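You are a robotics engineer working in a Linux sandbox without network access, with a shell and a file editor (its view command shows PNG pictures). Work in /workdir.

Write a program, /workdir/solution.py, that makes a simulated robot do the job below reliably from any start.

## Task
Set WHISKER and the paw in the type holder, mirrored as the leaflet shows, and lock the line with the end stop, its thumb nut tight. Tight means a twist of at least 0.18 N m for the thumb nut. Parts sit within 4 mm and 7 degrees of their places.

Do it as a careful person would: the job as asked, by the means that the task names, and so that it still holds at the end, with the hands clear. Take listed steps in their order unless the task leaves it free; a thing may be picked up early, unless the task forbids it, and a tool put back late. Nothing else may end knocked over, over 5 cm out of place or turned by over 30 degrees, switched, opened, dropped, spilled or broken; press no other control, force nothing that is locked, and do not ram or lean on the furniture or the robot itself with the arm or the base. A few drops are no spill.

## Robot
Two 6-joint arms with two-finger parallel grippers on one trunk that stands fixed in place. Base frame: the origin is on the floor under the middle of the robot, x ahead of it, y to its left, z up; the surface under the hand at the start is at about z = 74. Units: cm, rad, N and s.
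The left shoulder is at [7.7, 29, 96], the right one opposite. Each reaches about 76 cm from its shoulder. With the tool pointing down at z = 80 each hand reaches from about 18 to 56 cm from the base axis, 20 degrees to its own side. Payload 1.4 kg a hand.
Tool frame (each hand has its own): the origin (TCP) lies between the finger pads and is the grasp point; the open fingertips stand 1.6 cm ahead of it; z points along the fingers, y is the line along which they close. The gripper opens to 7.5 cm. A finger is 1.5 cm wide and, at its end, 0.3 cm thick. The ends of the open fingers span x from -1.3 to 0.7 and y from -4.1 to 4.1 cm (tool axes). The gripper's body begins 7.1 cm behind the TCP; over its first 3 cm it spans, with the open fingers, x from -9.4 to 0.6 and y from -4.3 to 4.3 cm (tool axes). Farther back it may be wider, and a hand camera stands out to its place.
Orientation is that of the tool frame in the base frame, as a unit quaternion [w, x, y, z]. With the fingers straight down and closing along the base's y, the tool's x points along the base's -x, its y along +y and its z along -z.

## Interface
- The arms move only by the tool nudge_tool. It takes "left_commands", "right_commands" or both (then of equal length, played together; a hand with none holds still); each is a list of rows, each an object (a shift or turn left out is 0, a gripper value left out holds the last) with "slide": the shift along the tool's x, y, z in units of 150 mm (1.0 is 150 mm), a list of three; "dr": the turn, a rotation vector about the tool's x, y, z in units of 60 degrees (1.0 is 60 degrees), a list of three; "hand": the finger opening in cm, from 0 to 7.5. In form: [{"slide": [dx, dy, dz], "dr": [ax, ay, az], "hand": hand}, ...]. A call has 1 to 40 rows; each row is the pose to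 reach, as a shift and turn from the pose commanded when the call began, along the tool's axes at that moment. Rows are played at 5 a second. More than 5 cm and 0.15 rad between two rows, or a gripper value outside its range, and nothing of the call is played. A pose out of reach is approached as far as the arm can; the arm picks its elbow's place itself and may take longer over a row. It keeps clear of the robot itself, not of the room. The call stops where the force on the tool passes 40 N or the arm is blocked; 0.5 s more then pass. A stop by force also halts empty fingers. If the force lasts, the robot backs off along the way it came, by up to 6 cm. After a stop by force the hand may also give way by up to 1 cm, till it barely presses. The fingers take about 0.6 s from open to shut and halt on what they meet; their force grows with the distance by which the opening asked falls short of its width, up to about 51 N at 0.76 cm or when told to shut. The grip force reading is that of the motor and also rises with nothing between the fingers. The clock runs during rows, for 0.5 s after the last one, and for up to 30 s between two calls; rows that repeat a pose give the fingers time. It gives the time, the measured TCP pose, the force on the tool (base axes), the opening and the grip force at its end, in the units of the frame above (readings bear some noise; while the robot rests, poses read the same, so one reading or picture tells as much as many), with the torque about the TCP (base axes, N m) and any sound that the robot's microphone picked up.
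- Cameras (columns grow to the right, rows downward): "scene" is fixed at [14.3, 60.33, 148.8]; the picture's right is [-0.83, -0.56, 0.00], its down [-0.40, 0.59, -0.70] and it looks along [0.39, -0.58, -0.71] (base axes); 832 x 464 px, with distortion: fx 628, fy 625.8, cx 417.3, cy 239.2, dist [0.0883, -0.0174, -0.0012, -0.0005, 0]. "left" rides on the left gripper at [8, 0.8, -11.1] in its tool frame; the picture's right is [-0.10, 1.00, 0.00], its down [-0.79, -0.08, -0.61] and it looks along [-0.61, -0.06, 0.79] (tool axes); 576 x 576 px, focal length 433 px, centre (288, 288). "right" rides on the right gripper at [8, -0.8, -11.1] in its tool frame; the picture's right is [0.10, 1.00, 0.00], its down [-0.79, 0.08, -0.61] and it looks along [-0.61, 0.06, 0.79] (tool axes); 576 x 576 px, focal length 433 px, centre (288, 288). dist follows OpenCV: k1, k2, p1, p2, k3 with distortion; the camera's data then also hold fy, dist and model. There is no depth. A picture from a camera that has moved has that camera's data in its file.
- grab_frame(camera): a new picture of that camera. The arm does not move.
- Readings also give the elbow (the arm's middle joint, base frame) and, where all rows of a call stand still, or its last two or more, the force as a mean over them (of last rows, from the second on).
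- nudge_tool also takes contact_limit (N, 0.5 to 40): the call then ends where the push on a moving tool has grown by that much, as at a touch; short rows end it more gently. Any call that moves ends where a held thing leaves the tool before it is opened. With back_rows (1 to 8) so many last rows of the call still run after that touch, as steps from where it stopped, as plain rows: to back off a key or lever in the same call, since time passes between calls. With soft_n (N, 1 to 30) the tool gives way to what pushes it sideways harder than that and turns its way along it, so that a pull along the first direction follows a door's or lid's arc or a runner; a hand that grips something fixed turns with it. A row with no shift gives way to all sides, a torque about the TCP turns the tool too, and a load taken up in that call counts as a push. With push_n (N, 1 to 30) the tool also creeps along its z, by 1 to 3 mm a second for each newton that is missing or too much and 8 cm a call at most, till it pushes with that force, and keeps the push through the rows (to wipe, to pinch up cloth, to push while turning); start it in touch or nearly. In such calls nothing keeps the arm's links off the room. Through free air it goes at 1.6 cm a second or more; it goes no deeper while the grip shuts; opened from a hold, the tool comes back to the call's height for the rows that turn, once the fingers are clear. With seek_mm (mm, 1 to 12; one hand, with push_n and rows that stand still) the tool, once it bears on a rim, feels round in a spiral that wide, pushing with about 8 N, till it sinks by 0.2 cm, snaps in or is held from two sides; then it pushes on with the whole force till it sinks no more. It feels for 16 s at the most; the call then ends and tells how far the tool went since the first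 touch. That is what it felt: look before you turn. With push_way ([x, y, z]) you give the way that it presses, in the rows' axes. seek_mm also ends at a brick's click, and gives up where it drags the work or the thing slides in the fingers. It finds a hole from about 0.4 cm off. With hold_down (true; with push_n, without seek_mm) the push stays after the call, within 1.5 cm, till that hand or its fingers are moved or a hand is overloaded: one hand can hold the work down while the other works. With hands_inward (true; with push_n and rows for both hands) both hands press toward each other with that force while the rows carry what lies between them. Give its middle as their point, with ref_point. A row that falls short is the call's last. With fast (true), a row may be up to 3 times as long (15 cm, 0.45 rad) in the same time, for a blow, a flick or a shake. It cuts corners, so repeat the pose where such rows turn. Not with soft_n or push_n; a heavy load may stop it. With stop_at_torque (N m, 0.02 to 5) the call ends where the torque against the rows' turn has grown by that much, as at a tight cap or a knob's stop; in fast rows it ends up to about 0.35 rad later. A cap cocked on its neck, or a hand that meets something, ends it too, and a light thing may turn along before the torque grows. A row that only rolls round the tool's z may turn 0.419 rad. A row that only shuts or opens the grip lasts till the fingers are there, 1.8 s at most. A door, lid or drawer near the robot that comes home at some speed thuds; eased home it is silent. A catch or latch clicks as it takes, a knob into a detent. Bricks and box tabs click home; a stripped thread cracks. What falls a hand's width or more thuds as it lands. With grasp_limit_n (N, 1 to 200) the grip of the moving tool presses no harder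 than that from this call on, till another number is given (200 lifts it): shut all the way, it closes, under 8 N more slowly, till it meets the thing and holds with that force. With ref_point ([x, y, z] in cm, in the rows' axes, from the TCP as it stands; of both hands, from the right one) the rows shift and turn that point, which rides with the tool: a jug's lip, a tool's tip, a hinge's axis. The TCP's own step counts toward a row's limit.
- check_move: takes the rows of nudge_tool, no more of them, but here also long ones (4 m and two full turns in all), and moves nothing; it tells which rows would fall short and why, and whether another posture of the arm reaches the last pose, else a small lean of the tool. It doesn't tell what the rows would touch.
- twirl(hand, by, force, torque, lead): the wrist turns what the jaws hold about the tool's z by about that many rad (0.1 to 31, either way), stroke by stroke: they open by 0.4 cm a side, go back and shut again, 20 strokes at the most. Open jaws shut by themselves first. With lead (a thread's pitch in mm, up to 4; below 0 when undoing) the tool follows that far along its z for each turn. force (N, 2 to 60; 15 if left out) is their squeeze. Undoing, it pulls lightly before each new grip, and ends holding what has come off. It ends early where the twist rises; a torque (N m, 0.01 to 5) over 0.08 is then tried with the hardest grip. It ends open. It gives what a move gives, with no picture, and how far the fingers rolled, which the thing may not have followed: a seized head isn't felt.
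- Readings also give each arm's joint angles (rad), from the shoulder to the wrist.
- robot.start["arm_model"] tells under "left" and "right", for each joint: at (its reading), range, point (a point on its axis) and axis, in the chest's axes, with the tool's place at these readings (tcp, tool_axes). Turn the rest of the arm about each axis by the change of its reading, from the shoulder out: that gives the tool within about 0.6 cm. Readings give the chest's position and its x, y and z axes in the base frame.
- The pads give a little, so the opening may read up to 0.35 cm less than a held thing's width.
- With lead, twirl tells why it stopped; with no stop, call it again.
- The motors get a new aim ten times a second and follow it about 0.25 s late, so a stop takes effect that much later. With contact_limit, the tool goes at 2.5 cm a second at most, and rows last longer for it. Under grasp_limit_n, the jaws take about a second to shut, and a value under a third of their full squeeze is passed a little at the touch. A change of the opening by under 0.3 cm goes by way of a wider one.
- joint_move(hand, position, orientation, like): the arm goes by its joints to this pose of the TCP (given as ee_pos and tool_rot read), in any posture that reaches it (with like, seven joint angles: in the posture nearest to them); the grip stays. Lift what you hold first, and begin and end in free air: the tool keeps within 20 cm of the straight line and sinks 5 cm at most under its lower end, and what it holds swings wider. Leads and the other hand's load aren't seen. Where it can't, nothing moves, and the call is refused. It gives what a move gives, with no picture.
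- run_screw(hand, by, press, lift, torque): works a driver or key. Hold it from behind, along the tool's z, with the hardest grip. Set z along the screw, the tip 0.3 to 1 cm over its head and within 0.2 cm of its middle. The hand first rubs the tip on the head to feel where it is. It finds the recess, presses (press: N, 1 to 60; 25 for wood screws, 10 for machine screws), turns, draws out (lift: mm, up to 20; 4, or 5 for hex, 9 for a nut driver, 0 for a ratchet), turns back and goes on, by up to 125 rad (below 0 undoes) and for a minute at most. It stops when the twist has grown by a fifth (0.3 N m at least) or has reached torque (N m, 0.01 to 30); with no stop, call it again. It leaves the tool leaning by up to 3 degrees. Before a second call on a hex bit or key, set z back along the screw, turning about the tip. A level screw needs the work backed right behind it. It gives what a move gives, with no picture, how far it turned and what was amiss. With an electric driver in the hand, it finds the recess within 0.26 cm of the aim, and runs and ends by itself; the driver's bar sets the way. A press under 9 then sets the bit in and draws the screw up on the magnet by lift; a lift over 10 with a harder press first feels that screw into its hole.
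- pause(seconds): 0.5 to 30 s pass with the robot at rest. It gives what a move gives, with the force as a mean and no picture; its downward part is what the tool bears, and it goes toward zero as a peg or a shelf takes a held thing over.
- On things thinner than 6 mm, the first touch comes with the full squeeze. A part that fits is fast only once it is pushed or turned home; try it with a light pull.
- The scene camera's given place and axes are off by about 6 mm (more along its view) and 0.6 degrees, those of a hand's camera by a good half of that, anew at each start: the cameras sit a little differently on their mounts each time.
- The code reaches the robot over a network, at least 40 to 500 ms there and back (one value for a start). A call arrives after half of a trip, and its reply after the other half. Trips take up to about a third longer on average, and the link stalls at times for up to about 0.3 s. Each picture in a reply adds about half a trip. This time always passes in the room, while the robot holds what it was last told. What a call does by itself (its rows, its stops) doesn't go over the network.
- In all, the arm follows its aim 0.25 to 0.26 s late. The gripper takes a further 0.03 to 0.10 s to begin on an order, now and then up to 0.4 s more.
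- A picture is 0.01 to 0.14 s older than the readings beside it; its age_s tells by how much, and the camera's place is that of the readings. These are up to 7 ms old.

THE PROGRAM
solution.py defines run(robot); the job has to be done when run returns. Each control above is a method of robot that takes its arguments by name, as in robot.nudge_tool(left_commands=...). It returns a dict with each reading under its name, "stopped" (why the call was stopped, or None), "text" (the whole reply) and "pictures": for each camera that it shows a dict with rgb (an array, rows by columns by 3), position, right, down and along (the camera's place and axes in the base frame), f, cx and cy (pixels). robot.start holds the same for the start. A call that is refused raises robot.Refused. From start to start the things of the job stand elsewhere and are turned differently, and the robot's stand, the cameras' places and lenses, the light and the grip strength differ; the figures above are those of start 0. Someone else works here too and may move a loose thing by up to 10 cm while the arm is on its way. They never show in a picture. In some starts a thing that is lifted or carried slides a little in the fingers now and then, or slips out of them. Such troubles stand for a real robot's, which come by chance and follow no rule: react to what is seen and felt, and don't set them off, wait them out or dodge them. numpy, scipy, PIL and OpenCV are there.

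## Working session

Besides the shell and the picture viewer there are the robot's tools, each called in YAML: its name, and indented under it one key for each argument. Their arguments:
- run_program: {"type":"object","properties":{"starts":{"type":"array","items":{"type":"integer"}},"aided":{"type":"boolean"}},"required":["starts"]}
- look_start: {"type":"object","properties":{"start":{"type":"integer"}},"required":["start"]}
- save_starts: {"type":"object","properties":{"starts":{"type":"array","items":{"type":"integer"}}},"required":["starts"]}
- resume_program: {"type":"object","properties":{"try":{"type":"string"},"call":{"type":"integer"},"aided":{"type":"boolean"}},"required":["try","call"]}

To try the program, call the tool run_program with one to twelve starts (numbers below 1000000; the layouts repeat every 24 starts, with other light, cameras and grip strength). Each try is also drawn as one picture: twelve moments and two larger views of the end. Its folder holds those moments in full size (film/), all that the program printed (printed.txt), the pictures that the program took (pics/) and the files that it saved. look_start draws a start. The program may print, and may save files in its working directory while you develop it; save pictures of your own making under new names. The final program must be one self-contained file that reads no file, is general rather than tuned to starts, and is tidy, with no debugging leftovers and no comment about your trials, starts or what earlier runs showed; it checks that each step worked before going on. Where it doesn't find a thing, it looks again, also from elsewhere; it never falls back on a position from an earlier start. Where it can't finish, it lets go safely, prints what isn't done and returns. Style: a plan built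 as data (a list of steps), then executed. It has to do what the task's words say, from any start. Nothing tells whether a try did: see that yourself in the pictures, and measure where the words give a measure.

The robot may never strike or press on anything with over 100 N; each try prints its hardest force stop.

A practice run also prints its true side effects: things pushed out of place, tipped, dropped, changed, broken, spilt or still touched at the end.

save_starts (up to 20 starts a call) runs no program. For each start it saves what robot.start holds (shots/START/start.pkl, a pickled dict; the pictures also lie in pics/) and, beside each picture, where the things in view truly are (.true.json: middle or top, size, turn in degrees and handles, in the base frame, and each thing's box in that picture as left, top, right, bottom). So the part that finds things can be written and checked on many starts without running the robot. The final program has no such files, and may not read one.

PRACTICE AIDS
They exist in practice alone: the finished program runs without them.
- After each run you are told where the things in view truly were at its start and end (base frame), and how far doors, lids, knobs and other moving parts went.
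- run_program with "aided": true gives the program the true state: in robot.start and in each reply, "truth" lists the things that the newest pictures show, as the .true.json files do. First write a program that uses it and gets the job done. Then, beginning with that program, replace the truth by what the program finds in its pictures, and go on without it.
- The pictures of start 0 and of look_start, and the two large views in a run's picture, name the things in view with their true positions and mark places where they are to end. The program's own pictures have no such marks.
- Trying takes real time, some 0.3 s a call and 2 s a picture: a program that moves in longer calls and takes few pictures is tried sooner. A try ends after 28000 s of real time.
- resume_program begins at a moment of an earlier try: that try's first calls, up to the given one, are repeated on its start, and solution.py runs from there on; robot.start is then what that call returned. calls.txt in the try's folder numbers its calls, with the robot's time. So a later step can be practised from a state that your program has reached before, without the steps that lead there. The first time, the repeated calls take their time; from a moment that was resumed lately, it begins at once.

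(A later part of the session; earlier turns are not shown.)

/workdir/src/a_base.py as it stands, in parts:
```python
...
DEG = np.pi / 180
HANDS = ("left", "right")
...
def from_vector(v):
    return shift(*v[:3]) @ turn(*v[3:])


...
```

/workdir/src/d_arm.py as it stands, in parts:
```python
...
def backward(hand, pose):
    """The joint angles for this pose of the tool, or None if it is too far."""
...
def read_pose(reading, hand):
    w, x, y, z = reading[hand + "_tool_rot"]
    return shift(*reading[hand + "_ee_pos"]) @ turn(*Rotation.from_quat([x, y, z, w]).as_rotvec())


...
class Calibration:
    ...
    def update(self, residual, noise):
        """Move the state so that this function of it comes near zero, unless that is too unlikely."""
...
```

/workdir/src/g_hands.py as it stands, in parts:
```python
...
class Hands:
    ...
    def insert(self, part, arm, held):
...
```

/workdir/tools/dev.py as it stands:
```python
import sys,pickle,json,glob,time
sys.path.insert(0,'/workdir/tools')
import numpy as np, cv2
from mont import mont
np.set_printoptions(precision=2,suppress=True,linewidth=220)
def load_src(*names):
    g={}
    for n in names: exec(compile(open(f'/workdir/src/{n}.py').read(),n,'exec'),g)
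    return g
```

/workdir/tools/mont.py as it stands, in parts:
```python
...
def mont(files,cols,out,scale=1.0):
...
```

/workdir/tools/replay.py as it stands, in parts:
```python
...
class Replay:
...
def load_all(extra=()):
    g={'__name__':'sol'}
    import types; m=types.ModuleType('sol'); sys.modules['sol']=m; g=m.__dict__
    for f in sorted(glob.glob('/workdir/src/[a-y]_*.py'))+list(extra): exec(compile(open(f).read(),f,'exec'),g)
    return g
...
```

```bash
cd /workdir && cat tools/replay.py tools/summ.py tools/build.py tools/mont.py && python3 tools/summ.py && cat runs/009_start27/printed.txt && ls runs/009_start27 runs/009_start27/film
```

```text
from dev import *
import os
class Diverged(BaseException): pass
class Replay:
    class Refused(Exception): pass
    def __init__(s,run):
        s.dir=run if os.path.isdir(run) else sorted(glob.glob(f'/workdir/runs/*{run}'))[-1]
        s.log=pickle.load(open(s.dir+'/log.pkl','rb')); s.i=0
        F=sorted((f for f in glob.glob(s.dir+'/pics/*.png') if not os.path.basename(f).startswith('000')),key=lambda f:int(os.path.basename(f).split('_')[0]))
        s.files=dict(zip([i for i,l in enumerate(s.log) if l[0]=='grab_frame'],F)); s.start=s.reply(0)
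    def reply(s,i):
        r=dict(s.log[i][2])
        if r.get('pictures'):
            r['pictures']={c:dict(p,rgb=cv2.imread(s.files[i] if i else f'{s.dir}/pics/000_{c}.png')[:,:,::-1].copy()) for c,p in r['pictures'].items()}
        return r
    def truth(s,i=None):
        T={}
        for _,_,r in s.log[:(s.i if i is None else i)+1]:
            for t in r.get('truth') or []: T[short(t['name'])]=t
        return T
    def __getattr__(s,name):
        def f(**kw):
            s.i+=1
            if s.i>=len(s.log) or s.log[s.i][0]!=name: raise Diverged(f'call {s.i} {name}')
            r=s.reply(s.i)
            if 'refused' in r: raise s.Refused(r['refused'])
            return r
        return f
def short(n):
    if n.startswith('brass') and n.endswith(' type'): n=n.split()[1]; return n if n=='paw' else n.upper()
    return n
def load_all(extra=()):
    g={'__name__':'sol'}
    import types; m=types.ModuleType('sol'); sys.modules['sol']=m; g=m.__dict__
    for f in sorted(glob.glob('/workdir/src/[a-y]_*.py'))+list(extra): exec(compile(open(f).read(),f,'exec'),g)
    return g
def draw(v,items,k=1):
    im=np.clip(v.rgb[:,:,::-1]*(0.7+0.3*v.free[:,:,None]),0,255).astype(np.uint8); im=cv2.resize(im,None,fx=k,fy=k,interpolation=cv2.INTER_CUBIC)
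    for shape,pose,*col in items:
        C=np.linalg.inv(pose)@v.pose; i=shape.seen_from(C[:3,3]); P=shape.points[i]@pose[:3,:3].T+pose[:3,3]
        for u,w in (v.pixels(P)+0.5)*k-0.5:
            if 0<=u<im.shape[1]-1 and 0<=w<im.shape[0]-1: im[int(round(w)),int(round(u))]=col[0] if col else (0,255,0)
    return im
import json,pickle,numpy as np,cv2
for s in range(24):
    T={}
    for c in ['scene','left','right']:
        for t in json.load(open(f'shots/{s}/pics/000_{c}.true.json'))['things']:
            T[t['name']]=t
    d=pickle.load(open(f'shots/{s}/start.pkl','rb'))
    print(s, 'L',d['left_ee_pos'],'R',d['right_ee_pos'], 'cam',d['pictures']['scene']['position'], d['chest position'])
    print('   ',' '.join(f"{n.replace('brass ','').replace(' type','')}:({t['centre'][0]:.0f},{t['centre'][1]:.0f},{t.get('yaw',0):.0f})" for n,t in T.items() if 'brass' in n or n in('type holder','end stop','thumb nut')), T['type holder']['foot_top_z'],T['type holder']['size'])
for k in range(2):
  ims=[cv2.imread(f'shots/{s}/pics/000_scene.png') for s in range(12*k,12*k+12)]
  ims=[cv2.resize(i,(624,348),interpolation=cv2.INTER_AREA) for i in ims]
  cv2.imwrite(f'view/scenes{k}.png',np.vstack([np.hstack(ims[i*3:i*3+3]) for i in range(4)]))
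import sys,glob
# usage: build.py final | build.py dev [extra files]
mode=sys.argv[1]; files=sorted(f for f in glob.glob('/workdir/src/[a-y]_*.py'))
if mode!='final': files+=sys.argv[2:]+['/workdir/src/z_dev.py']
s=''.join(open(f).read() for f in files); compile(s,'solution','exec'); open('/workdir/solution.py','w').write(s); print(len(s.split('\n')),'lines')
import sys,cv2,numpy as np
def mont(files,cols,out,scale=1.0):
    ims=[]
    for f in files:
        im=cv2.imread(f) if isinstance(f,str) else f
        if scale!=1: im=cv2.resize(im,None,fx=scale,fy=scale,interpolation=cv2.INTER_AREA if scale<1 else cv2.INTER_CUBIC)
        if isinstance(f,str): cv2.putText(im,f.split('/')[-1][:-4],(3,14),0,0.45,(0,255,0),1)
        ims.append(im)
    h=max(i.shape[0] for i in ims); w=max(i.shape[1] for i in ims)
    ims=[cv2.copyMakeBorder(i,0,h-i.shape[0],0,w-i.shape[1],0) for i in ims]
    while len(ims)%cols: ims.append(np.zeros_like(ims[0]))
    cv2.imwrite(out,np.vstack([np.hstack(ims[i:i+cols]) for i in range(0,len(ims),cols)]))
if __name__=='__main__':
    mont(sys.argv[4:],int(sys.argv[2]),sys.argv[1],float(sys.argv[3]))
0 L [30.79, 12.33, 95.8] R [34.2, -19.39, 95.77] cam [ 14.3   60.33 148.8 ] [-0.02, -0.0, 96.01]
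    type holder:(52,11,-118) w:(38,18,130) h:(58,-6,-51) i:(42,2,142) s:(55,-2,-60) k:(44,32,6) e:(34,-6,-112) r:(40,25,-81) paw:(45,-4,-176) end stop:(34,0,-111) thumb nut:(50,-9,34) [74.0, 78.0] [19.4, 6.8, 4.0]
1 L [32.87, 22.16, 95.6] R [26.23, -7.42, 98.32] cam [ 24.66  69.93 155.26] [0.02, 0.02, 95.99]
    type holder:(53,16,-91) w:(49,3,-19) h:(37,-8,-163) i:(34,36,-55) s:(50,-1,117) k:(48,30,-16) e:(62,9,-170) r:(36,18,-171) paw:(32,13,-61) end stop:(65,15,39) thumb nut:(32,-0,-146) [74.0, 78.0] [19.4, 6.8, 4.0]
2 L [27.76, 44.32, 95.5] R [34.82, -18.51, 95.81] cam [ 10.1   16.13 171.17] [-0.01, -0.01, 96.01]
    type holder:(54,-10,-85) w:(47,20,-87) h:(37,-14,-49) i:(36,10,-90) s:(33,-13,63) k:(27,6,42) e:(40,22,37) r:(58,22,176) paw:(38,3,113) end stop:(30,25,-92) thumb nut:(36,-6,128) [74.0, 78.0] [19.4, 6.8, 4.0]
3 L [30.26, 13.5, 100.86] R [26.23, -46.09, 100.43] cam [ 13.51 -36.41 174.86] [-0.02, -0.0, 96.0]
    type holder:(43,3,-136) w:(36,18,-100) h:(32,22,-84) i:(54,2,-155) s:(51,-13,-14) k:(48,21,51) e:(30,-4,-119) r:(36,-18,11) paw:(27,1,78) end stop:(44,-20,-47) thumb nut:(37,-11,30) [74.0, 78.0] [19.4, 6.8, 4.0]
4 L [34.25, 19.58, 95.75] R [28.04, -43.37, 98.04] cam [-13.91 -45.13 162.41] [-0.0, 0.01, 95.99]
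    type holder:(40,15,-111) w:(28,36,47) h:(52,14,179) i:(29,28,22) k:(53,32,89) e:(45,-2,121) r:(44,30,138) paw:(31,6,-109) end stop:(52,19,-122) thumb nut:(39,-2,-64) [74.0, 78.0] [19.4, 6.8, 4.0]
5 L [29.25, 31.88, 95.71] R [27.01, -2.18, 95.81] cam [ 11.36  86.42 132.19] [0.0, 0.0, 96.01]
    type holder:(46,32,178) w:(41,16,-35) h:(45,3,-6) i:(41,48,-80) s:(44,22,141) k:(32,12,107) e:(62,6,11) r:(32,34,-84) paw:(63,23,-117) end stop:(36,41,22) thumb nut:(59,11,120) [74.0, 78.0] [19.4, 6.8, 4.0]
6 L [28.6, 27.1, 101.18] R [26.32, -5.4, 95.8] cam [ 39.81  82.83 137.75] [0.0, 0.0, 96.01]
    type holder:(58,20,-84) w:(51,27,-107) h:(59,1,129) i:(42,20,3) s:(42,7,-46) k:(44,26,-16) e:(54,36,-94) r:(46,21,-149) paw:(65,4,65) end stop:(62,35,176) thumb nut:(47,16,40) [74.0, 78.0] [19.4, 6.8, 4.0]
7 L [30.76, 30.17, 95.68] R [26.89, -3.55, 95.8] cam [  4.36 -47.69 187.24] [0.01, 0.0, 96.0]
    type holder:(56,24,1) w:(41,33,-166) h:(58,15,-68) i:(66,6,-89) s:(49,6,178) k:(39,45,-111) e:(54,16,-91) r:(32,42,-168) paw:(37,-10,67) end stop:(48,13,-43) thumb nut:(58,31,157) [74.0, 78.0] [19.4, 6.8, 4.0]
8 L [29.05, 56.08, 95.82] R [26.47, -7.78, 101.56] cam [ 24.98  21.61 177.17] [-0.0, 0.02, 96.01]
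    type holder:(54,8,97) w:(45,11,-151) h:(64,-6,103) i:(52,30,140) s:(37,12,71) k:(32,8,-114) e:(59,25,101) r:(39,16,92) paw:(45,1,-74) end stop:(40,35,-32) thumb nut:(65,6,-90) [74.0, 78.0] [19.4, 6.8, 4.0]
9 L [32.61, 22.63, 98.41] R [29.17, -40.91, 95.4] cam [ 39.15  73.25 139.89] [-0.0, 0.0, 95.99]
    type holder:(66,22,62) w:(51,16,-4) h:(51,28,101) i:(42,14,97) s:(49,3,-150) k:(46,36,-23) e:(50,21,149) r:(45,27,-85) paw:(64,1,-148) end stop:(50,-5,77) thumb nut:(55,1,73) [74.0, 78.0] [19.4, 6.8, 4.0]
10 L [27.78, 28.18, 102.75] R [30.07, -39.19, 95.38] cam [  0.71  -8.27 173.86] [-0.02, 0.0, 96.0]
    type holder:(48,16,101) w:(38,-4,11) h:(31,20,146) i:(42,34,77) s:(29,-5,110) k:(40,10,-43) e:(58,4,137) r:(60,10,-95) paw:(37,31,38) end stop:(50,-3,65) thumb nut:(58,17,-86) [74.0, 78.0] [19.4, 6.8, 4.0]
11 L [32.56, 22.45, 95.71] R [28.05, -42.85, 97.95] cam [ -5.32  63.12 125.07] [-0.01, 0.0, 96.0]
    type holder:(50,9,119) w:(41,-3,91) h:(48,-8,-174) i:(45,-4,48) s:(36,-2,-6) e:(34,-6,73) r:(28,21,81) paw:(35,9,-95) end stop:(36,17,-99) thumb nut:(30,31,-51) [74.0, 78.0] [19.4, 6.8, 4.0]
12 L [28.99, 17.08, 101.82] R [26.83, -5.38, 95.76] cam [ 11.33  74.16 132.07] [0.01, 0.02, 96.01]
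    type holder:(50,-1,82) w:(41,28,-110) h:(48,27,-128) i:(30,-8,113) s:(59,-1,-170) k:(40,10,52) e:(41,6,75) r:(46,34,-29) paw:(36,13,-174) end stop:(49,16,-118) thumb nut:(28,-2,-154) [74.0, 78.0] [19.4, 6.8, 4.0]
13 L [28.24, 27.92, 98.74] R [26.79, -4.61, 95.72] cam [ 40.41 -39.86 157.84] [-0.01, -0.0, 96.01]
    type holder:(52,15,-22) w:(40,25,126) h:(34,27,-40) i:(32,22,23) s:(48,3,-59) k:(60,36,-56) e:(34,-4,-50) r:(62,40,112) paw:(33,4,-92) end stop:(40,2,-13) thumb nut:(46,33,-133) [74.0, 78.0] [19.4, 6.8, 4.0]
14 L [24.13, 48.44, 99.86] R [30.83, -12.13, 95.73] cam [ 48.76 -51.75 140.57] [0.0, -0.0, 96.0]
    type holder:(61,18,-93) w:(47,13,-69) h:(64,2,110) i:(46,-6,175) s:(46,-12,-73) k:(43,16,-19) e:(42,3,64) r:(53,33,147) paw:(68,16,-38) end stop:(52,13,86) thumb nut:(50,4,-175) [74.0, 78.0] [19.4, 6.8, 4.0]
15 L [28.0, 44.1, 98.15] R [29.73, -15.12, 98.83] cam [ 20.83  57.45 163.29] [0.02, 0.01, 96.0]
    type holder:(60,-13,-82) w:(63,11,74) h:(38,-12,119) i:(45,15,-13) s:(52,-22,-175) k:(49,4,105) e:(54,20,77) r:(70,18,-124) paw:(38,-3,65) end stop:(41,5,-2) thumb nut:(56,3,153) [74.0, 78.0] [19.4, 6.8, 4.0]
16 L [26.36, 58.24, 95.75] R [32.21, -8.29, 95.84] cam [ 15.74  28.92 171.44] [0.0, -0.02, 95.98]
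    type holder:(41,28,43) w:(50,41,125) h:(47,-6,20) i:(44,17,-157) s:(27,12,166) k:(28,18,17) e:(48,-2,81) r:(56,39,-27) paw:(53,13,121) end stop:(32,6,0) thumb nut:(28,-2,-32) [74.0, 78.0] [19.4, 6.8, 4.0]
17 L [30.78, 53.98, 95.99] R [31.05, -11.67, 95.84] cam [ 31.03  20.27 172.81] [0.01, 0.01, 96.0]
    type holder:(45,3,168) w:(45,27,89) h:(46,17,88) i:(39,25,168) s:(60,-1,-14) k:(36,40,-73) e:(57,12,32) r:(40,15,-7) paw:(61,4,-64) end stop:(62,20,-175) thumb nut:(51,-9,-33) [74.0, 78.0] [19.4, 6.8, 4.0]
18 L [27.24, 28.92, 95.67] R [30.49, -38.1, 95.6] cam [ 32.37 -62.54 152.58] [0.01, 0.01, 95.99]
    type holder:(60,16,69) w:(50,10,-14) h:(49,24,22) i:(42,26,76) s:(56,31,-5) k:(65,33,-163) e:(50,16,-169) r:(73,25,128) paw:(55,0,-84) end stop:(48,30,104) thumb nut:(49,40,72) [74.0, 78.0] [19.4, 6.8, 4.0]
19 L [34.86, 18.37, 95.77] R [31.9, -8.85, 95.83] cam [ 12.89  71.12 140.13] [0.01, -0.0, 95.98]
    type holder:(48,3,91) w:(60,15,131) h:(41,-4,-145) i:(38,21,3) s:(28,8,-9) k:(34,10,-64) e:(32,-12,119) r:(39,6,-53) paw:(26,0,127) end stop:(43,23,-133) thumb nut:(34,26,-15) [74.0, 78.0] [19.4, 6.8, 4.0]
20 L [23.99, 48.95, 100.89] R [28.22, -43.46, 98.05] cam [ 24.06 -53.92 167.86] [0.0, -0.01, 96.01]
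    type holder:(46,7,-176) w:(45,41,-38) h:(39,24,177) i:(58,15,-49) s:(44,21,-39) k:(40,15,-60) e:(49,-10,-120) r:(56,24,-14) paw:(60,2,-5) end stop:(47,29,-140) thumb nut:(59,-5,-11) [74.0, 78.0] [19.4, 6.8, 4.0]
21 L [34.58, 19.1, 95.74] R [26.02, -7.32, 97.87] cam [ 17.4    2.95 176.14] [-0.02, 0.01, 96.02]
    type holder:(38,6,86) w:(34,26,-138) h:(28,30,163) i:(47,-0,-28) s:(48,10,89) k:(28,1,82) e:(51,-4,-80) r:(42,20,-58) paw:(29,18,66) end stop:(54,17,2) thumb nut:(42,-16,135) [74.0, 78.0] [19.4, 6.8, 4.0]
22 L [36.79, 23.4, 95.69] R [27.03, -44.75, 95.44] cam [ 33.05 -14.05 176.3 ] [0.0, -0.01, 95.99]
    type holder:(57,3,-88) w:(44,20,130) h:(54,-16,-43) i:(49,-10,108) s:(65,1,-127) k:(59,19,-164) e:(46,14,-2) r:(47,0,-126) paw:(45,-4,-43) end stop:(70,6,-59) thumb nut:(50,24,142) [74.0, 78.0] [19.4, 6.8, 4.0]
23 L [29.26, 26.64, 95.68] R [26.96, -0.69, 95.84] cam [ 29.12  79.91 134.04] [-0.01, 0.01, 96.01]
    type holder:(49,4,102) w:(38,16,54) h:(64,11,80) i:(47,21,149) s:(35,27,5) k:(54,28,-86) e:(40,11,-160) r:(51,22,78) paw:(60,15,-13) end stop:(35,7,-84) thumb nut:(46,26,-42) [74.0, 78.0] [19.4, 6.8, 4.0]
vote -2.91 mat [ 26.75  60.25 -18.25  27.25] missing []
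W left cost 0.4 tilt 0 side -1.0
  near W 0.92 1.00 [-0.02  0.64  0.11] [-0.17  0.26  0.21]
  near W 0.91 1.00 [ 0.08  0.11 -0.02] [-0.07  0.22  0.08]
  grip 1.77 [ 0.08 -0.05 -0.07] [-0.05 -0.08 -0.21]
  hold 0.91 0.68 [0.07 0.01 0.  ] [ 0.25  0.04 -0.23]
  hold 0.96 0.67 [-0.05  0.    0.06] [ 0.26  0.46 -0.15]
  holder 0.85 0.42 [-0.35  0.25  0.08] [ 0.57 -0.64 -0.24] sd [0.08 0.02 0.15] part at [-0.07  0.18  5.53] [1.11 1.21 0.55]
  hold 1.00 0.66 [ 0.02 -0.   -0.02] [ 0.2  -0.22 -0.06]
  holder 0.84 0.38 [-0.2   0.11  0.25] [ 0.07  0.81 -0.05] sd [0.13 0.01 0.11] part at [-0.57  0.43  3.75] [ 1.78 -1.79  0.07]
  hold 0.97 0.66 [-0.02  0.    0.  ] [ 0.13  0.3  -0.  ]
  holder 0.83 0.35 [0.   0.12 0.2 ] [ 0.06  0.78 -0.24] sd [0.1  0.01 0.08] part at [-0.82 -0.04  1.  ] [-0.04 -0.9   0.02]
  hold 0.97 0.66 [ 0.01  0.01 -0.01] [ 0.14 -0.02 -0.03]
  holder 0.86 0.35 [0.03 0.07 0.13] [ 0.16  0.5  -0.2 ] sd [0.1  0.01 0.08] part at [-0.73 -0.14  0.9 ] [-0.42  0.21 -0.53]
  hold 0.97 0.66 [-0.   -0.01  0.  ] [ 0.06 -0.01  0.07]
  holder 0.85 0.34 [0.   0.05 0.11] [ 0.17  0.63 -0.1 ] sd [0.1  0.01 0.08] part at [-0.69  0.05  0.79] [ 0.07  0.24 -0.16]
  hold 0.98 0.58 [0.   0.01 0.  ] [ 0.15 -0.08  0.07]
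  holder 0.83 0.33 [0.01 0.03 0.12] [ 0.09  0.48 -0.11] sd [0.09 0.01 0.08] part at [-0.04  0.04  0.27] [ 0.04  0.29 -0.36]
  SET W 0.94 0.85 [-0.19  0.05  0.17] [ 0.53 -0.64 -0.33]
H left cost 0.4 tilt 0 side 1.0
  near H 0.91 1.00 [-0.56 -0.64 -0.21] [-0.01 -0.13 -0.07]
  near H 0.93 1.00 [-0.14  0.05  0.  ] [ 0.24 -0.34 -0.56]
  grip 1.77 [-0.14  0.03  0.04] [ 0.06  0.23 -0.15]
  hold 0.96 0.61 [-0.23  0.01  0.12] [0.1  0.66 0.08]
  hold 0.95 0.61 [ 0.04 -0.01  0.05] [-0.09 -0.21 -0.02]
  holder 0.85 0.63 [-0.24 -0.13  0.03] [-0.72  0.01  0.09] sd [0.02 0.01 0.06] part at [-0.48  0.24  5.99] [ 2.28  0.43 -0.14]
  hold 0.96 0.60 [ 0.02 -0.01  0.03] [-0.07 -0.1   0.01]
  holder 0.86 0.50 [-0.32 -0.06  0.1 ] [-0.26  0.41  0.25] sd [0.02 0.01 0.07] part at [-0.27  0.08  3.73] [ 0.   -0.46 -0.02]
  hold 0.95 0.60 [ 0.01 -0.    0.01] [-0.07 -0.03 -0.  ]
  holder 0.81 0.45 [-0.25 -0.03  0.11] [-0.14  0.53  0.22] sd [0.02 0.01 0.08] part at [-0.45  0.45  1.73] [ 0.86 -0.44  0.21]
  hold 0.93 0.60 [-0.5   0.02 -0.44] [-0.04  4.78  0.03]
  holder 0.80 0.40 [-0.18 -0.04  0.1 ] [-0.15  0.65  0.11] sd [0.02 0.01 0.08] part at [-0.95  0.17  0.7 ] [-0.04  4.2   0.21]
  hold 0.87 0.60 [0.12 0.   0.1 ] [ 0.04 -1.43  0.02]
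  holder 0.82 0.36 [-0.13 -0.02  0.08] [-0.29  0.26  0.05] sd [0.02 0.02 0.09] part at [-0.71 -0.02  0.21] [ 0.18 -0.19  0.17]
  hold 0.89 0.60 [-0.1   0.   -0.09] [-0.02  1.    0.02]
  holder 0.79 0.36 [0.07 0.02 0.11] [-0.11  0.44 -0.13] sd [0.02 0.02 0.08] part at [-0.65 -0.02 -0.08] [-0.12  1.12 -0.01]
  SET H 0.95 0.86 [-0.27  0.   -0.14] [ 0.55 -0.18  0.12]
I right cost 4.5 tilt 30 side 1.0
  near I 0.83 1.00 [-0.7   0.39  0.41] [ 0.11 -0.25 -0.54]
  near I 0.77 1.00 [ 0.08 -0.02  0.23] [-0.12 -0.47 -0.47]
  grip 1.73 [ 0.02 -0.   -0.26] [ 0.08 -0.05 -0.25]
  hold 0.91 0.69 [ 0.09 -0.01 -0.1 ] [ 0.03 -0.83  0.01]
  hold 0.92 0.69 [0.03 0.01 0.02] [0.1  0.19 0.02]
  holder 0.78 0.60 [-0.03 -0.19  0.24] [ 0.16 -0.08  0.15] sd [0.03 0.01 0.03] part at [0.49 0.79 2.69] [-0.3  -2.46 -2.24]
  hold 0.95 0.69 [0.04 0.01 0.02] [ 0.06 -0.08  0.02]
  holder 0.81 0.55 [-0.01 -0.06  0.1 ] [ 0.09 -0.23  0.03] sd [0.03 0.01 0.02] part at [-0.02  0.38  2.51] [-0.05 -0.57 -1.33]
  hold 0.85 0.68 [0.08 0.   0.03] [ 0.05 -0.95 -0.01]
  holder 0.81 0.55 [-0.03  0.03  0.1 ] [ 0.03 -0.14 -0.1 ] sd [0.02 0.01 0.02] part at [-0.38 -0.18  1.31] [ 0.24 -1.2  -0.04]
  hold 0.77 0.69 [-0.39 -0.03 -0.05] [-0.12  4.79 -0.03]
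  holder 0.79 0.57 [-0.02  0.18  0.08] [ 0.09 -0.18 -0.35] sd [0.02 0.01 0.02] part at [-0.88 -0.26  0.93] [0.07 4.52 0.52]
  hold 0.73 0.69 [-0.14 -0.   -0.07] [0.03 0.4  0.02]
  holder 0.83 0.56 [-0.05  0.11  0.12] [ 0.08 -0.07 -0.18] sd [0.02 0.01 0.02] part at [-0.85  0.    0.16] [0.12 1.02 0.25]
  hold 0.73 0.69 [0.08 0.01 0.04] [-0.03 -0.15 -0.01]
  holder 0.82 0.57 [-0.    0.1   0.09] [ 0.04 -0.12 -0.15] sd [0.02 0.01 0.02] part at [-0.64  0.   -0.02] [0.05 1.18 0.29]
  SET I 0.82 0.89 [0.01 0.03 0.03] [0.03 0.18 0.46]
end stop no direct way
runs/009_start27:
calls.txt
film
film.png
log.pkl
pics
printed.txt
solution.py

runs/009_start27/film:
00_0s.png
01_18s.png
02_32s.png
03_50s.png
04_72s.png
05_92s.png
06_106s.png
07_131s.png
08_153s.png
09_188s.png
10_208s.png
11_245s.png
```

View /workdir/start0/pics/000_scene.png

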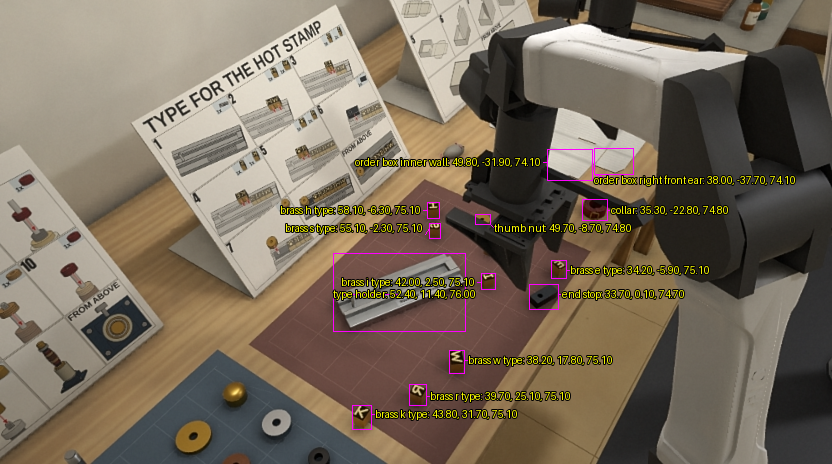

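```bash
cd /workdir && cat runs/009_start27/calls.txt | sed -n 25,110p | cut -c1-160; ls runs/009_start27/pics | grep png | tr '\n' ' '
```

```text
25 54.2 s grab_frame
26 57.6 s nudge_tool
27 58.0 s grab_frame
28 71.5 s nudge_tool
29 77.7 s nudge_tool
30 78.1 s grab_frame
31 82.2 s nudge_tool
32 82.6 s grab_frame
33 86.9 s nudge_tool
34 89.0 s nudge_tool
35 92.4 s nudge_tool
36 93.8 s nudge_tool
37 94.2 s grab_frame
38 97.4 s nudge_tool
39 97.8 s grab_frame
40 101.7 s nudge_tool
41 102.1 s grab_frame
42 105.8 s nudge_tool
43 106.2 s grab_frame
44 109.6 s nudge_tool
45 110.0 s grab_frame
46 114.1 s nudge_tool
47 114.5 s grab_frame
48 119.1 s nudge_tool
49 119.5 s grab_frame
50 121.5 s nudge_tool
51 124.9 s nudge_tool
52 126.8 s nudge_tool
53 127.2 s grab_frame
54 130.7 s nudge_tool
55 131.1 s grab_frame
56 135.2 s nudge_tool
57 135.7 s grab_frame
58 140.2 s nudge_tool
59 142.1 s nudge_tool
60 145.4 s nudge_tool
61 146.8 s nudge_tool
62 147.2 s grab_frame
63 153.4 s nudge_tool
64 153.8 s grab_frame
65 158.0 s nudge_tool
66 158.4 s grab_frame
67 162.3 s nudge_tool
68 162.7 s grab_frame
69 166.1 s nudge_tool
70 166.5 s grab_frame
71 170.2 s nudge_tool
72 170.5 s grab_frame
73 174.8 s nudge_tool
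74 175.3 s grab_frame
75 176.9 s nudge_tool
76 180.4 s nudge_tool
77 182.1 s nudge_tool
78 182.4 s grab_frame
79 187.7 s nudge_tool
80 193.2 s nudge_tool
81 193.6 s grab_frame
82 197.7 s nudge_tool
83 198.1 s grab_frame
84 202.7 s nudge_tool
85 205.0 s nudge_tool
86 208.4 s nudge_tool
87 211.1 s nudge_tool
88 211.5 s grab_frame
89 212.9 s nudge_tool
90 216.1 s nudge_tool
91 216.5 s grab_frame
92 220.1 s nudge_tool
93 220.5 s grab_frame
94 224.0 s nudge_tool
95 224.4 s grab_frame
96 227.7 s nudge_tool
97 228.1 s grab_frame
98 232.2 s nudge_tool
99 232.6 s grab_frame
100 236.9 s nudge_tool
101 237.4 s grab_frame
102 239.0 s nudge_tool
103 242.4 s nudge_tool
104 243.8 s nudge_tool
105 244.2 s grab_frame
000_left.png 000_right.png 000_scene.png 003_right.png 006_right.png 008_right.png 013_left.png 015_left.png 018_left.png 021_left.png 023_left.png 026_left.png 030_right.png 033_right.png 036_right.png 041_left.png 043_left.png 050_left.png 052_left.png 055_left.png 058_left.png 060_left.png 063_left.png 065_left.png 070_left.png 073_left.png 075_left.png 081_left.png 084_left.png 086_left.png 089_left.png 091_left.png 093_left.png 096_left.png 100_left.png 104_right.png 107_right.png 113_right.png 116_right.png 119_right.png 121_right.png 123_right.png 126_right.png 128_right.png 132_right.png 
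```

View /workdir/runs/009_start27/film.png

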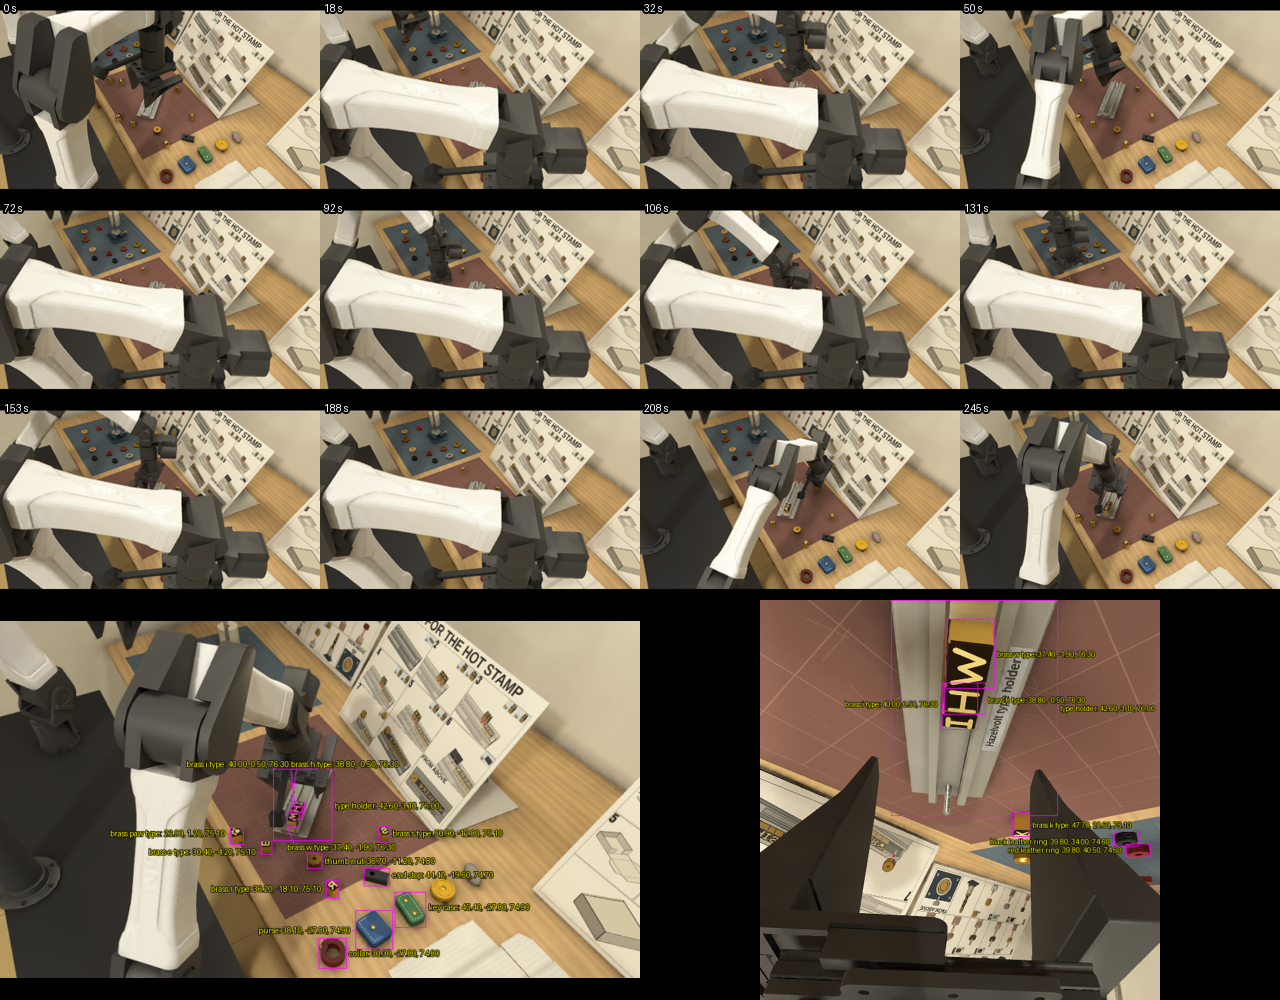

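```bash
cd /workdir && python3 - <<'E'
import cv2,numpy as np,sys
sys.path.insert(0,'tools')
from mont import mont
F=['086_left','089_left','091_left','093_left','096_left','119_right','121_right','123_right','126_right','128_right']
ims=[]
for f in F:
    im=cv2.imread(f'runs/009_start27/pics/{f}.png')[130:430,150:450].copy(); cv2.putText(im,f,(3,14),0,0.5,(0,255,0),1); ims.append(im)
mont(ims,5,'view/a.png',1.25)
E
```

```text
(no output)
```

View /workdir/view/a.png

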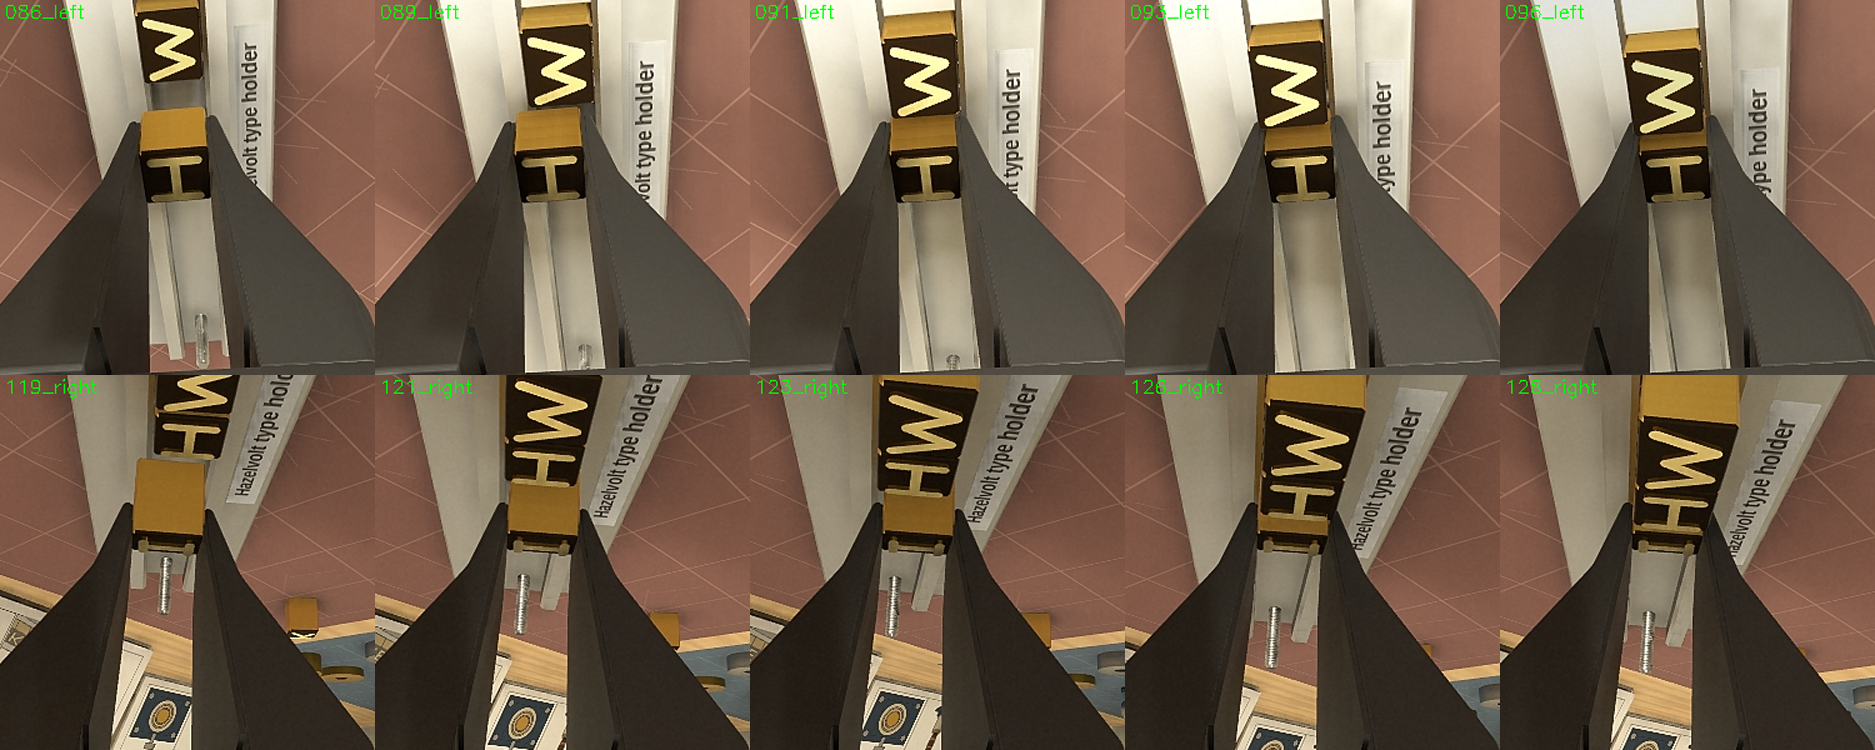

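```bash
cd /workdir && cat > tools/t_ease.py <<'E'
import sys; sys.path.insert(0,'/workdir/tools')
from replay import *
g=load_all(); globals().update({k:v for k,v in g.items() if not k.startswith('__')})
np.set_printoptions(precision=1,suppress=True,linewidth=220)
R=Replay(sys.argv[1]); aim={h:read_pose(R.start,h) for h in HANDS}; last={h:backward(h,aim[h]) for h in HANDS}
for i,(n,kw,r) in enumerate(R.log):
    if n!='nudge_tool': continue
    for h in HANDS:
        c=kw.get(h+'_commands')
        if not c: continue
        qa0=backward(h,aim[h])
        row=c[-1]; aim[h]=aim[h]@from_vector(np.r_[np.array(row['slide'])*15,np.array(row['dr'])*60*DEG])
        q=backward(h,read_pose(r,h)); qa=backward(h,aim[h])
        print(i,h[0],len(c),'cmd step',(qa-qa0)*1e3,'aim-read',(qa-q)*1e3,'dxyz',(aim[h]-read_pose(r,h))[:3,3]*10,'F',np.array(r[h+'_wrist_force']))
        last[h]=q
E
python3 tools/t_ease.py 009_start27 | sed -n 14,80p
```

```text
24 r 11 cmd step [  -63.2  -251.9   261.7  -146.   -228.9 -1098.8] aim-read [ -6.8 -28.   13.5 -14.5 -12.1 -39.7] dxyz [ 2.7 -1.2  8.2] F [6.3 7.4 0.9]
26 r 11 cmd step [  -53.5   294.   -339.8   195.9  -241.2 -1086.5] aim-read [ -6.   27.9 -26.   18.1 -14.2 -38.7] dxyz [ 1.8 -0.1 -6.2] F [-9.2 -5.7 -1.8]
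28 r 19 cmd step [-1229.2 -1020.5  1017.7   110.6   227.   1044.6] aim-read [ -8.7 -17.2  11.5  14.2  14.2  26. ] dxyz [-7.2  1.   1.3] F [ 3.8 -1.5  1.6]
29 l 26 cmd step [ 1026.6   530.2    47.2  -577.3   -12.7 -1212.9] aim-read [  4.2  15.6   9.4 -14.2 -10.3 -28.6] dxyz [-2.  -2.  -7.1] F [0.1 0.4 2.3]
31 l 14 cmd step [  -6.5  112.7   23.7 -136.4   -0.    -2.8] aim-read [-2.2  7.9  0.5 -3.8 -6.3 -8.5] dxyz [-0.5 -0.  -2.8] F [-0.5  0.3  0.5]
33 l 15 cmd step [ -1.   62.6  11.1 -69.1  -6.3  -5.9] aim-read [ -0.2   9.1   2.1  -6.1  -7.9 -10.1] dxyz [-1.2 -0.6 -3.5] F [-0.3 -0.2  0.7]
34 l 1 cmd step [0. 0. 0. 0. 0. 0.] aim-read [ 0.2  9.3  1.1 -5.4 -7.9 -9.8] dxyz [-1.1 -0.8 -3.4] F [ 1.1 -0.4  0.4]
35 l 12 cmd step [ -0.4 -40.1 -12.   52.1  -0.   -0.4] aim-read [ -1.3  -9.1 -10.8   6.3  -5.1  -6.6] dxyz [ 4.2 -2.6  4.4] F [ 0.4 -0.6 -1.6]
36 l 2 cmd step [   0.  -109.2  -53.6  162.9   -0.     0. ] aim-read [ -0.3 -12.7 -24.7  26.5  -6.2  -7.2] dxyz [ 4.2 -3.2  8.7] F [-1.3 -0.6 -4. ]
38 l 9 cmd step [ 392.2  392.3 -682.1  277.4   -1.4 -224.6] aim-read [  4.6  20.7 -23.6  14.1  -3.2 -13. ] dxyz [-0.6 -3.3 -3.3] F [-4.3  4.2 -1.3]
40 l 13 cmd step [-26.4  21.6  36.8 -65.2 -22.6 -26.6] aim-read [ -3.7  10.2   1.2  -6.3  -5.9 -15.3] dxyz [ 0.6  0.4 -4.9] F [-1.7  1.   0.5]
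42 l 12 cmd step [ 11.9  59.   -1.6 -24.8  32.4   8.4] aim-read [ 3.   7.5 -2.8 -1.9 11.8 -4.5] dxyz [ 0.8  0.1 -2.1] F [0.9 0.  0.6]
44 l 10 cmd step [ 11.1   0.4 -11.4  10.9  17.4  11.4] aim-read [  4.    2.7 -11.7   3.3  11.4   4.8] dxyz [ 1.8 -2.   2. ] F [-2.6  3.1  0.6]
46 l 14 cmd step [  0.6  16.    5.2 -30.   -2.3   9.3] aim-read [  2.2  15.9  -7.9 -12.3   4.4   5.2] dxyz [ 1.5 -2.2 -4.9] F [-1.8  3.4  1.5]
48 l 17 cmd step [16.4  4.9 -5.   0.7  4.3 16.6] aim-read [ 4.2  6.4 -7.2 -9.2  8.8 11.9] dxyz [ 1.7 -2.8 -0.8] F [-2.   4.  -0.2]
50 l 1 cmd step [0. 0. 0. 0. 0. 0.] aim-read [  6.2   8.8 -11.2  -6.3  11.3  13.9] dxyz [ 1.5 -3.3 -0.8] F [0.7 0.2 0.4]
51 l 12 cmd step [ -2.2 -35.8 -22.   60.8   0.1  -9.1] aim-read [  1.4 -21.4   0.2  -1.6   5.8   2.2] dxyz [ 2.7 -2.7  9.4] F [-0.1 -0.1 -1.7]
52 l 2 cmd step [  0.  -49.8 -54.5 104.5  -0.    0. ] aim-read [  1.2 -18.4 -24.5  16.5   4.6   2. ] dxyz [ 4.  -4.6 13.9] F [-0.2  0.6 -2.8]
54 l 11 cmd step [-453.8 -588.7  943.6 -389.6   -2.6  461.1] aim-read [  2.2 -21.2  20.6 -28.2  -0.2  29.8] dxyz [-0.1 -1.3  0.9] F [ 4.7 -2.3 -0.3]
56 l 14 cmd step [   4.8  141.4   21.6 -163.4    0.     3.6] aim-read [ 2.9  5.4  4.9 -7.9 -0.2 10.9] dxyz [-1.7 -0.4 -2.3] F [-0.3 -0.5  1. ]
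58 l 16 cmd step [  7.   84.6  21.3 -81.   -6.    4.4] aim-read [ 5.1  4.   4.  -6.7 -4.1 10.5] dxyz [-2.  -1.6 -1.9] F [1.2 1.1 1.1]
59 l 1 cmd step [0. 0. 0. 0. 0. 0.] aim-read [ 5.4  4.2  3.6 -6.6 -4.1  9.4] dxyz [-1.9 -1.7 -1.9] F [1.1 0.2 1.8]
60 l 12 cmd step [ -0.3 -46.5 -12.   58.7  -0.    1.1] aim-read [  2.6 -11.1 -10.4   9.   -6.5   9.3] dxyz [ 2.9 -3.5  4.2] F [-0.2  0.7 -1.3]
61 l 2 cmd step [   0.  -126.1  -53.9  180.6   -0.     0. ] aim-read [  2.6 -13.3 -23.   43.4  -6.7   9.3] dxyz [-0.5 -2.   8.1] F [-0.9  1.9 -2.9]
63 l 25 cmd step [ 216.   542.1 -916.9  368.5  -17.2 2449. ] aim-read [  7.6  29.2 -33.6  21.1 -14.5  40. ] dxyz [-1.4 -6.7 -3.7] F [-7.3  7.  -0.6]
65 l 14 cmd step [ -6.6  39.8  12.3 -36.9   5.1  -4.2] aim-read [  0.2   7.1  -0.6 -12.3  -9.3   4.6] dxyz [ 0.8 -2.7 -2.6] F [-3.6  2.8  0.1]
67 l 13 cmd step [ -4.2  31.   42.4 -76.2   5.8  -3.8] aim-read [ 0.3 14.3  1.  -3.2 -2.6  1.3] dxyz [-1.9  0.7 -6.3] F [-1.1  0.9  0.2]
69 l 10 cmd step [ 0.2  5.1  5.2  4.3  9.3 -3.4] aim-read [-0.6  5.9  7.  -1.9  1.8 -3.2] dxyz [-2.1  2.3 -4.1] F [-1.1  0.8  0.5]
71 l 12 cmd step [-23.6  19.3   3.2 -10.6 -74.6 -28.6] aim-read [ -1.2   9.7   4.9  -2.  -13.1  -8.6] dxyz [-3.5  0.6 -4.4] F [ 0.8 -1.5  0.3]
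73 l 15 cmd step [20.3 -0.9  4.1 -3.4 18.3 20.2] aim-read [ 6.3  5.6  9.2 -3.1 -7.3  5.7] dxyz [-5.2 -1.2 -4. ] F [ 1.3 -1.2 -0.2]
75 l 1 cmd step [0. 0. 0. 0. 0. 0.] aim-read [ 5.9  5.6  8.2 -2.2 -7.3  5.3] dxyz [-5.  -1.1 -3.8] F [ 1.7 -0.2  1.1]
76 l 12 cmd step [ -6.5 -29.3 -22.1  51.    9.1  -8.5] aim-read [  1.5 -23.   -2.4  10.3   1.8  -1.1] dxyz [ 1.5 -1.6 10.3] F [-0.5 -0.1 -2.1]
77 l 1 cmd step [  0.  -53.  -48.5 101.7  -0.    0. ] aim-read [  1.9 -17.6 -27.1  21.    0.8  -2.4] dxyz [ 4.2 -3.9 13.7] F [-0.2 -0.6 -2.5]
79 l 19 cmd step [-1172.1 -1021.    727.6   248.5    50.3 -1453.3] aim-read [ -3.2 -15.3  23.8   3.3  11.  -25.7] dxyz [-7.6 -0.3 -2.3] F [4.1 0.9 2.1]
80 r 23 cmd step [ 1162.1  1195.8 -1041.6  -667.9    78.4   183.1] aim-read [  0.4  24.9 -20.3 -26.7  16.1  12.7] dxyz [ 7.9  3.1 -5.2] F [-10.1  -6.1  -0.8]
82 r 14 cmd step [ -8.1  78.7  -3.4 -75.1   0.6   1.1] aim-read [-3.9 18.5 -7.8  2.2  2.6  5.2] dxyz [ 0.1 -2.9 -8. ] F [-2.9 -1.8  1. ]
84 r 16 cmd step [ -2.5  38.7  20.5 -45.7   7.4  13.4] aim-read [-2.9 23.5 -7.6 -1.5  6.3  9.2] dxyz [ -0.4  -3.  -10.6] F [-7.1 -4.5  1.8]
85 r 1 cmd step [0. 0. 0. 0. 0. 0.] aim-read [-2.7 23.6 -8.3 -0.9  6.4  9.3] dxyz [ -0.4  -2.9 -10.5] F [-2.  -2.1  1.8]
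86 r 12 cmd step [ -0.1 -21.7 -18.2  39.9  -0.1  -0.1] aim-read [-3.1  0.  17.4 -8.5  3.3  7. ] dxyz [-1.4 -3.4 -4.9] F [ 0.1 -0.4  0.4]
87 r 3 cmd step [  0.  -45.6 -92.  137.5  -0.   -0. ] aim-read [ -1.4 -42.8  -5.7   2.1   2.5   6. ] dxyz [ 7.   3.6 25.5] F [-1.2 -0.1 -2.8]
89 r 1 cmd step [ -1.7  21.7 -46.   79.5   0.8   1. ] aim-read [ -2.2 -25.7 -15.3  17.7   5.2   8.9] dxyz [ 4.2  0.8 17.8] F [-3.8 -1.7 -2.1]
90 r 11 cmd step [ 120.  -569.6 1043.8 -554.1 -119.1 -196.5] aim-read [  5.8 -34.6  16.8 -36.1 -13.4 -22.9] dxyz [ 3.1  7.7 12.7] F [ 5.3  3.4 -2.1]
92 r 11 cmd step [  7.9  38.7  11.7 -47.2   5.5   2.8] aim-read [ 5.2  3.1  3.7 -8.2 -2.  -8.7] dxyz [-1.5  1.8 -1.7] F [1.1 0.7 1.3]
94 r 11 cmd step [  7.3  38.   -1.9 -44.4  -6.6 -14.3] aim-read [  1.9   5.9   1.2 -10.7  -4.3 -13.6] dxyz [ 0.1  1.4 -2. ] F [0.3 1.1 0.5]
96 r 10 cmd step [ -6.   -3.9  17.1 -33.1  -5.2  -4.3] aim-read [ -1.9  -1.2   1.8  -9.4  -7.5 -10.4] dxyz [1.3 1.1 0.8] F [-0.2  0.3 -1. ]
98 r 14 cmd step [ -4.3  59.6 -94.4 114.9   6.    1.4] aim-read [ -3.6  10.  -12.3   8.8  -5.3  -6.6] dxyz [ 1.4 -0.2 -1.6] F [-1.7 -2.6  0.1]
100 r 15 cmd step [ -0.6 -23.3  35.7  -7.5  -0.8  -0.9] aim-read [ -1.9 -12.3  10.4  15.7  -3.8  -5.9] dxyz [-3.8 -4.   1.5] F [ 3.7  3.8 -0.8]
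102 r 1 cmd step [0. 0. 0. 0. 0. 0.] aim-read [ -2.3 -12.2  10.3  15.7  -4.   -6.2] dxyz [-3.7 -4.1  1.5] F [ 3.5  3.2 -1. ]
103 r 12 cmd step [  0.3 -28.1 -26.2  31.7  -3.6  -4.2] aim-read [ -3.3 -24.9  -7.3   8.8  -6.7  -7.8] dxyz [ 4.2  2.7 12.3] F [ 1.9  2.1 -2.9]
104 r 2 cmd step [  0.  -70.4 -42.8 113.3  -0.    0. ] aim-read [ -1.  -25.3 -18.8  33.8  -3.2  -3.9] dxyz [ 1.7  1.4 14.2] F [-0.2  0.9 -2.7]
```

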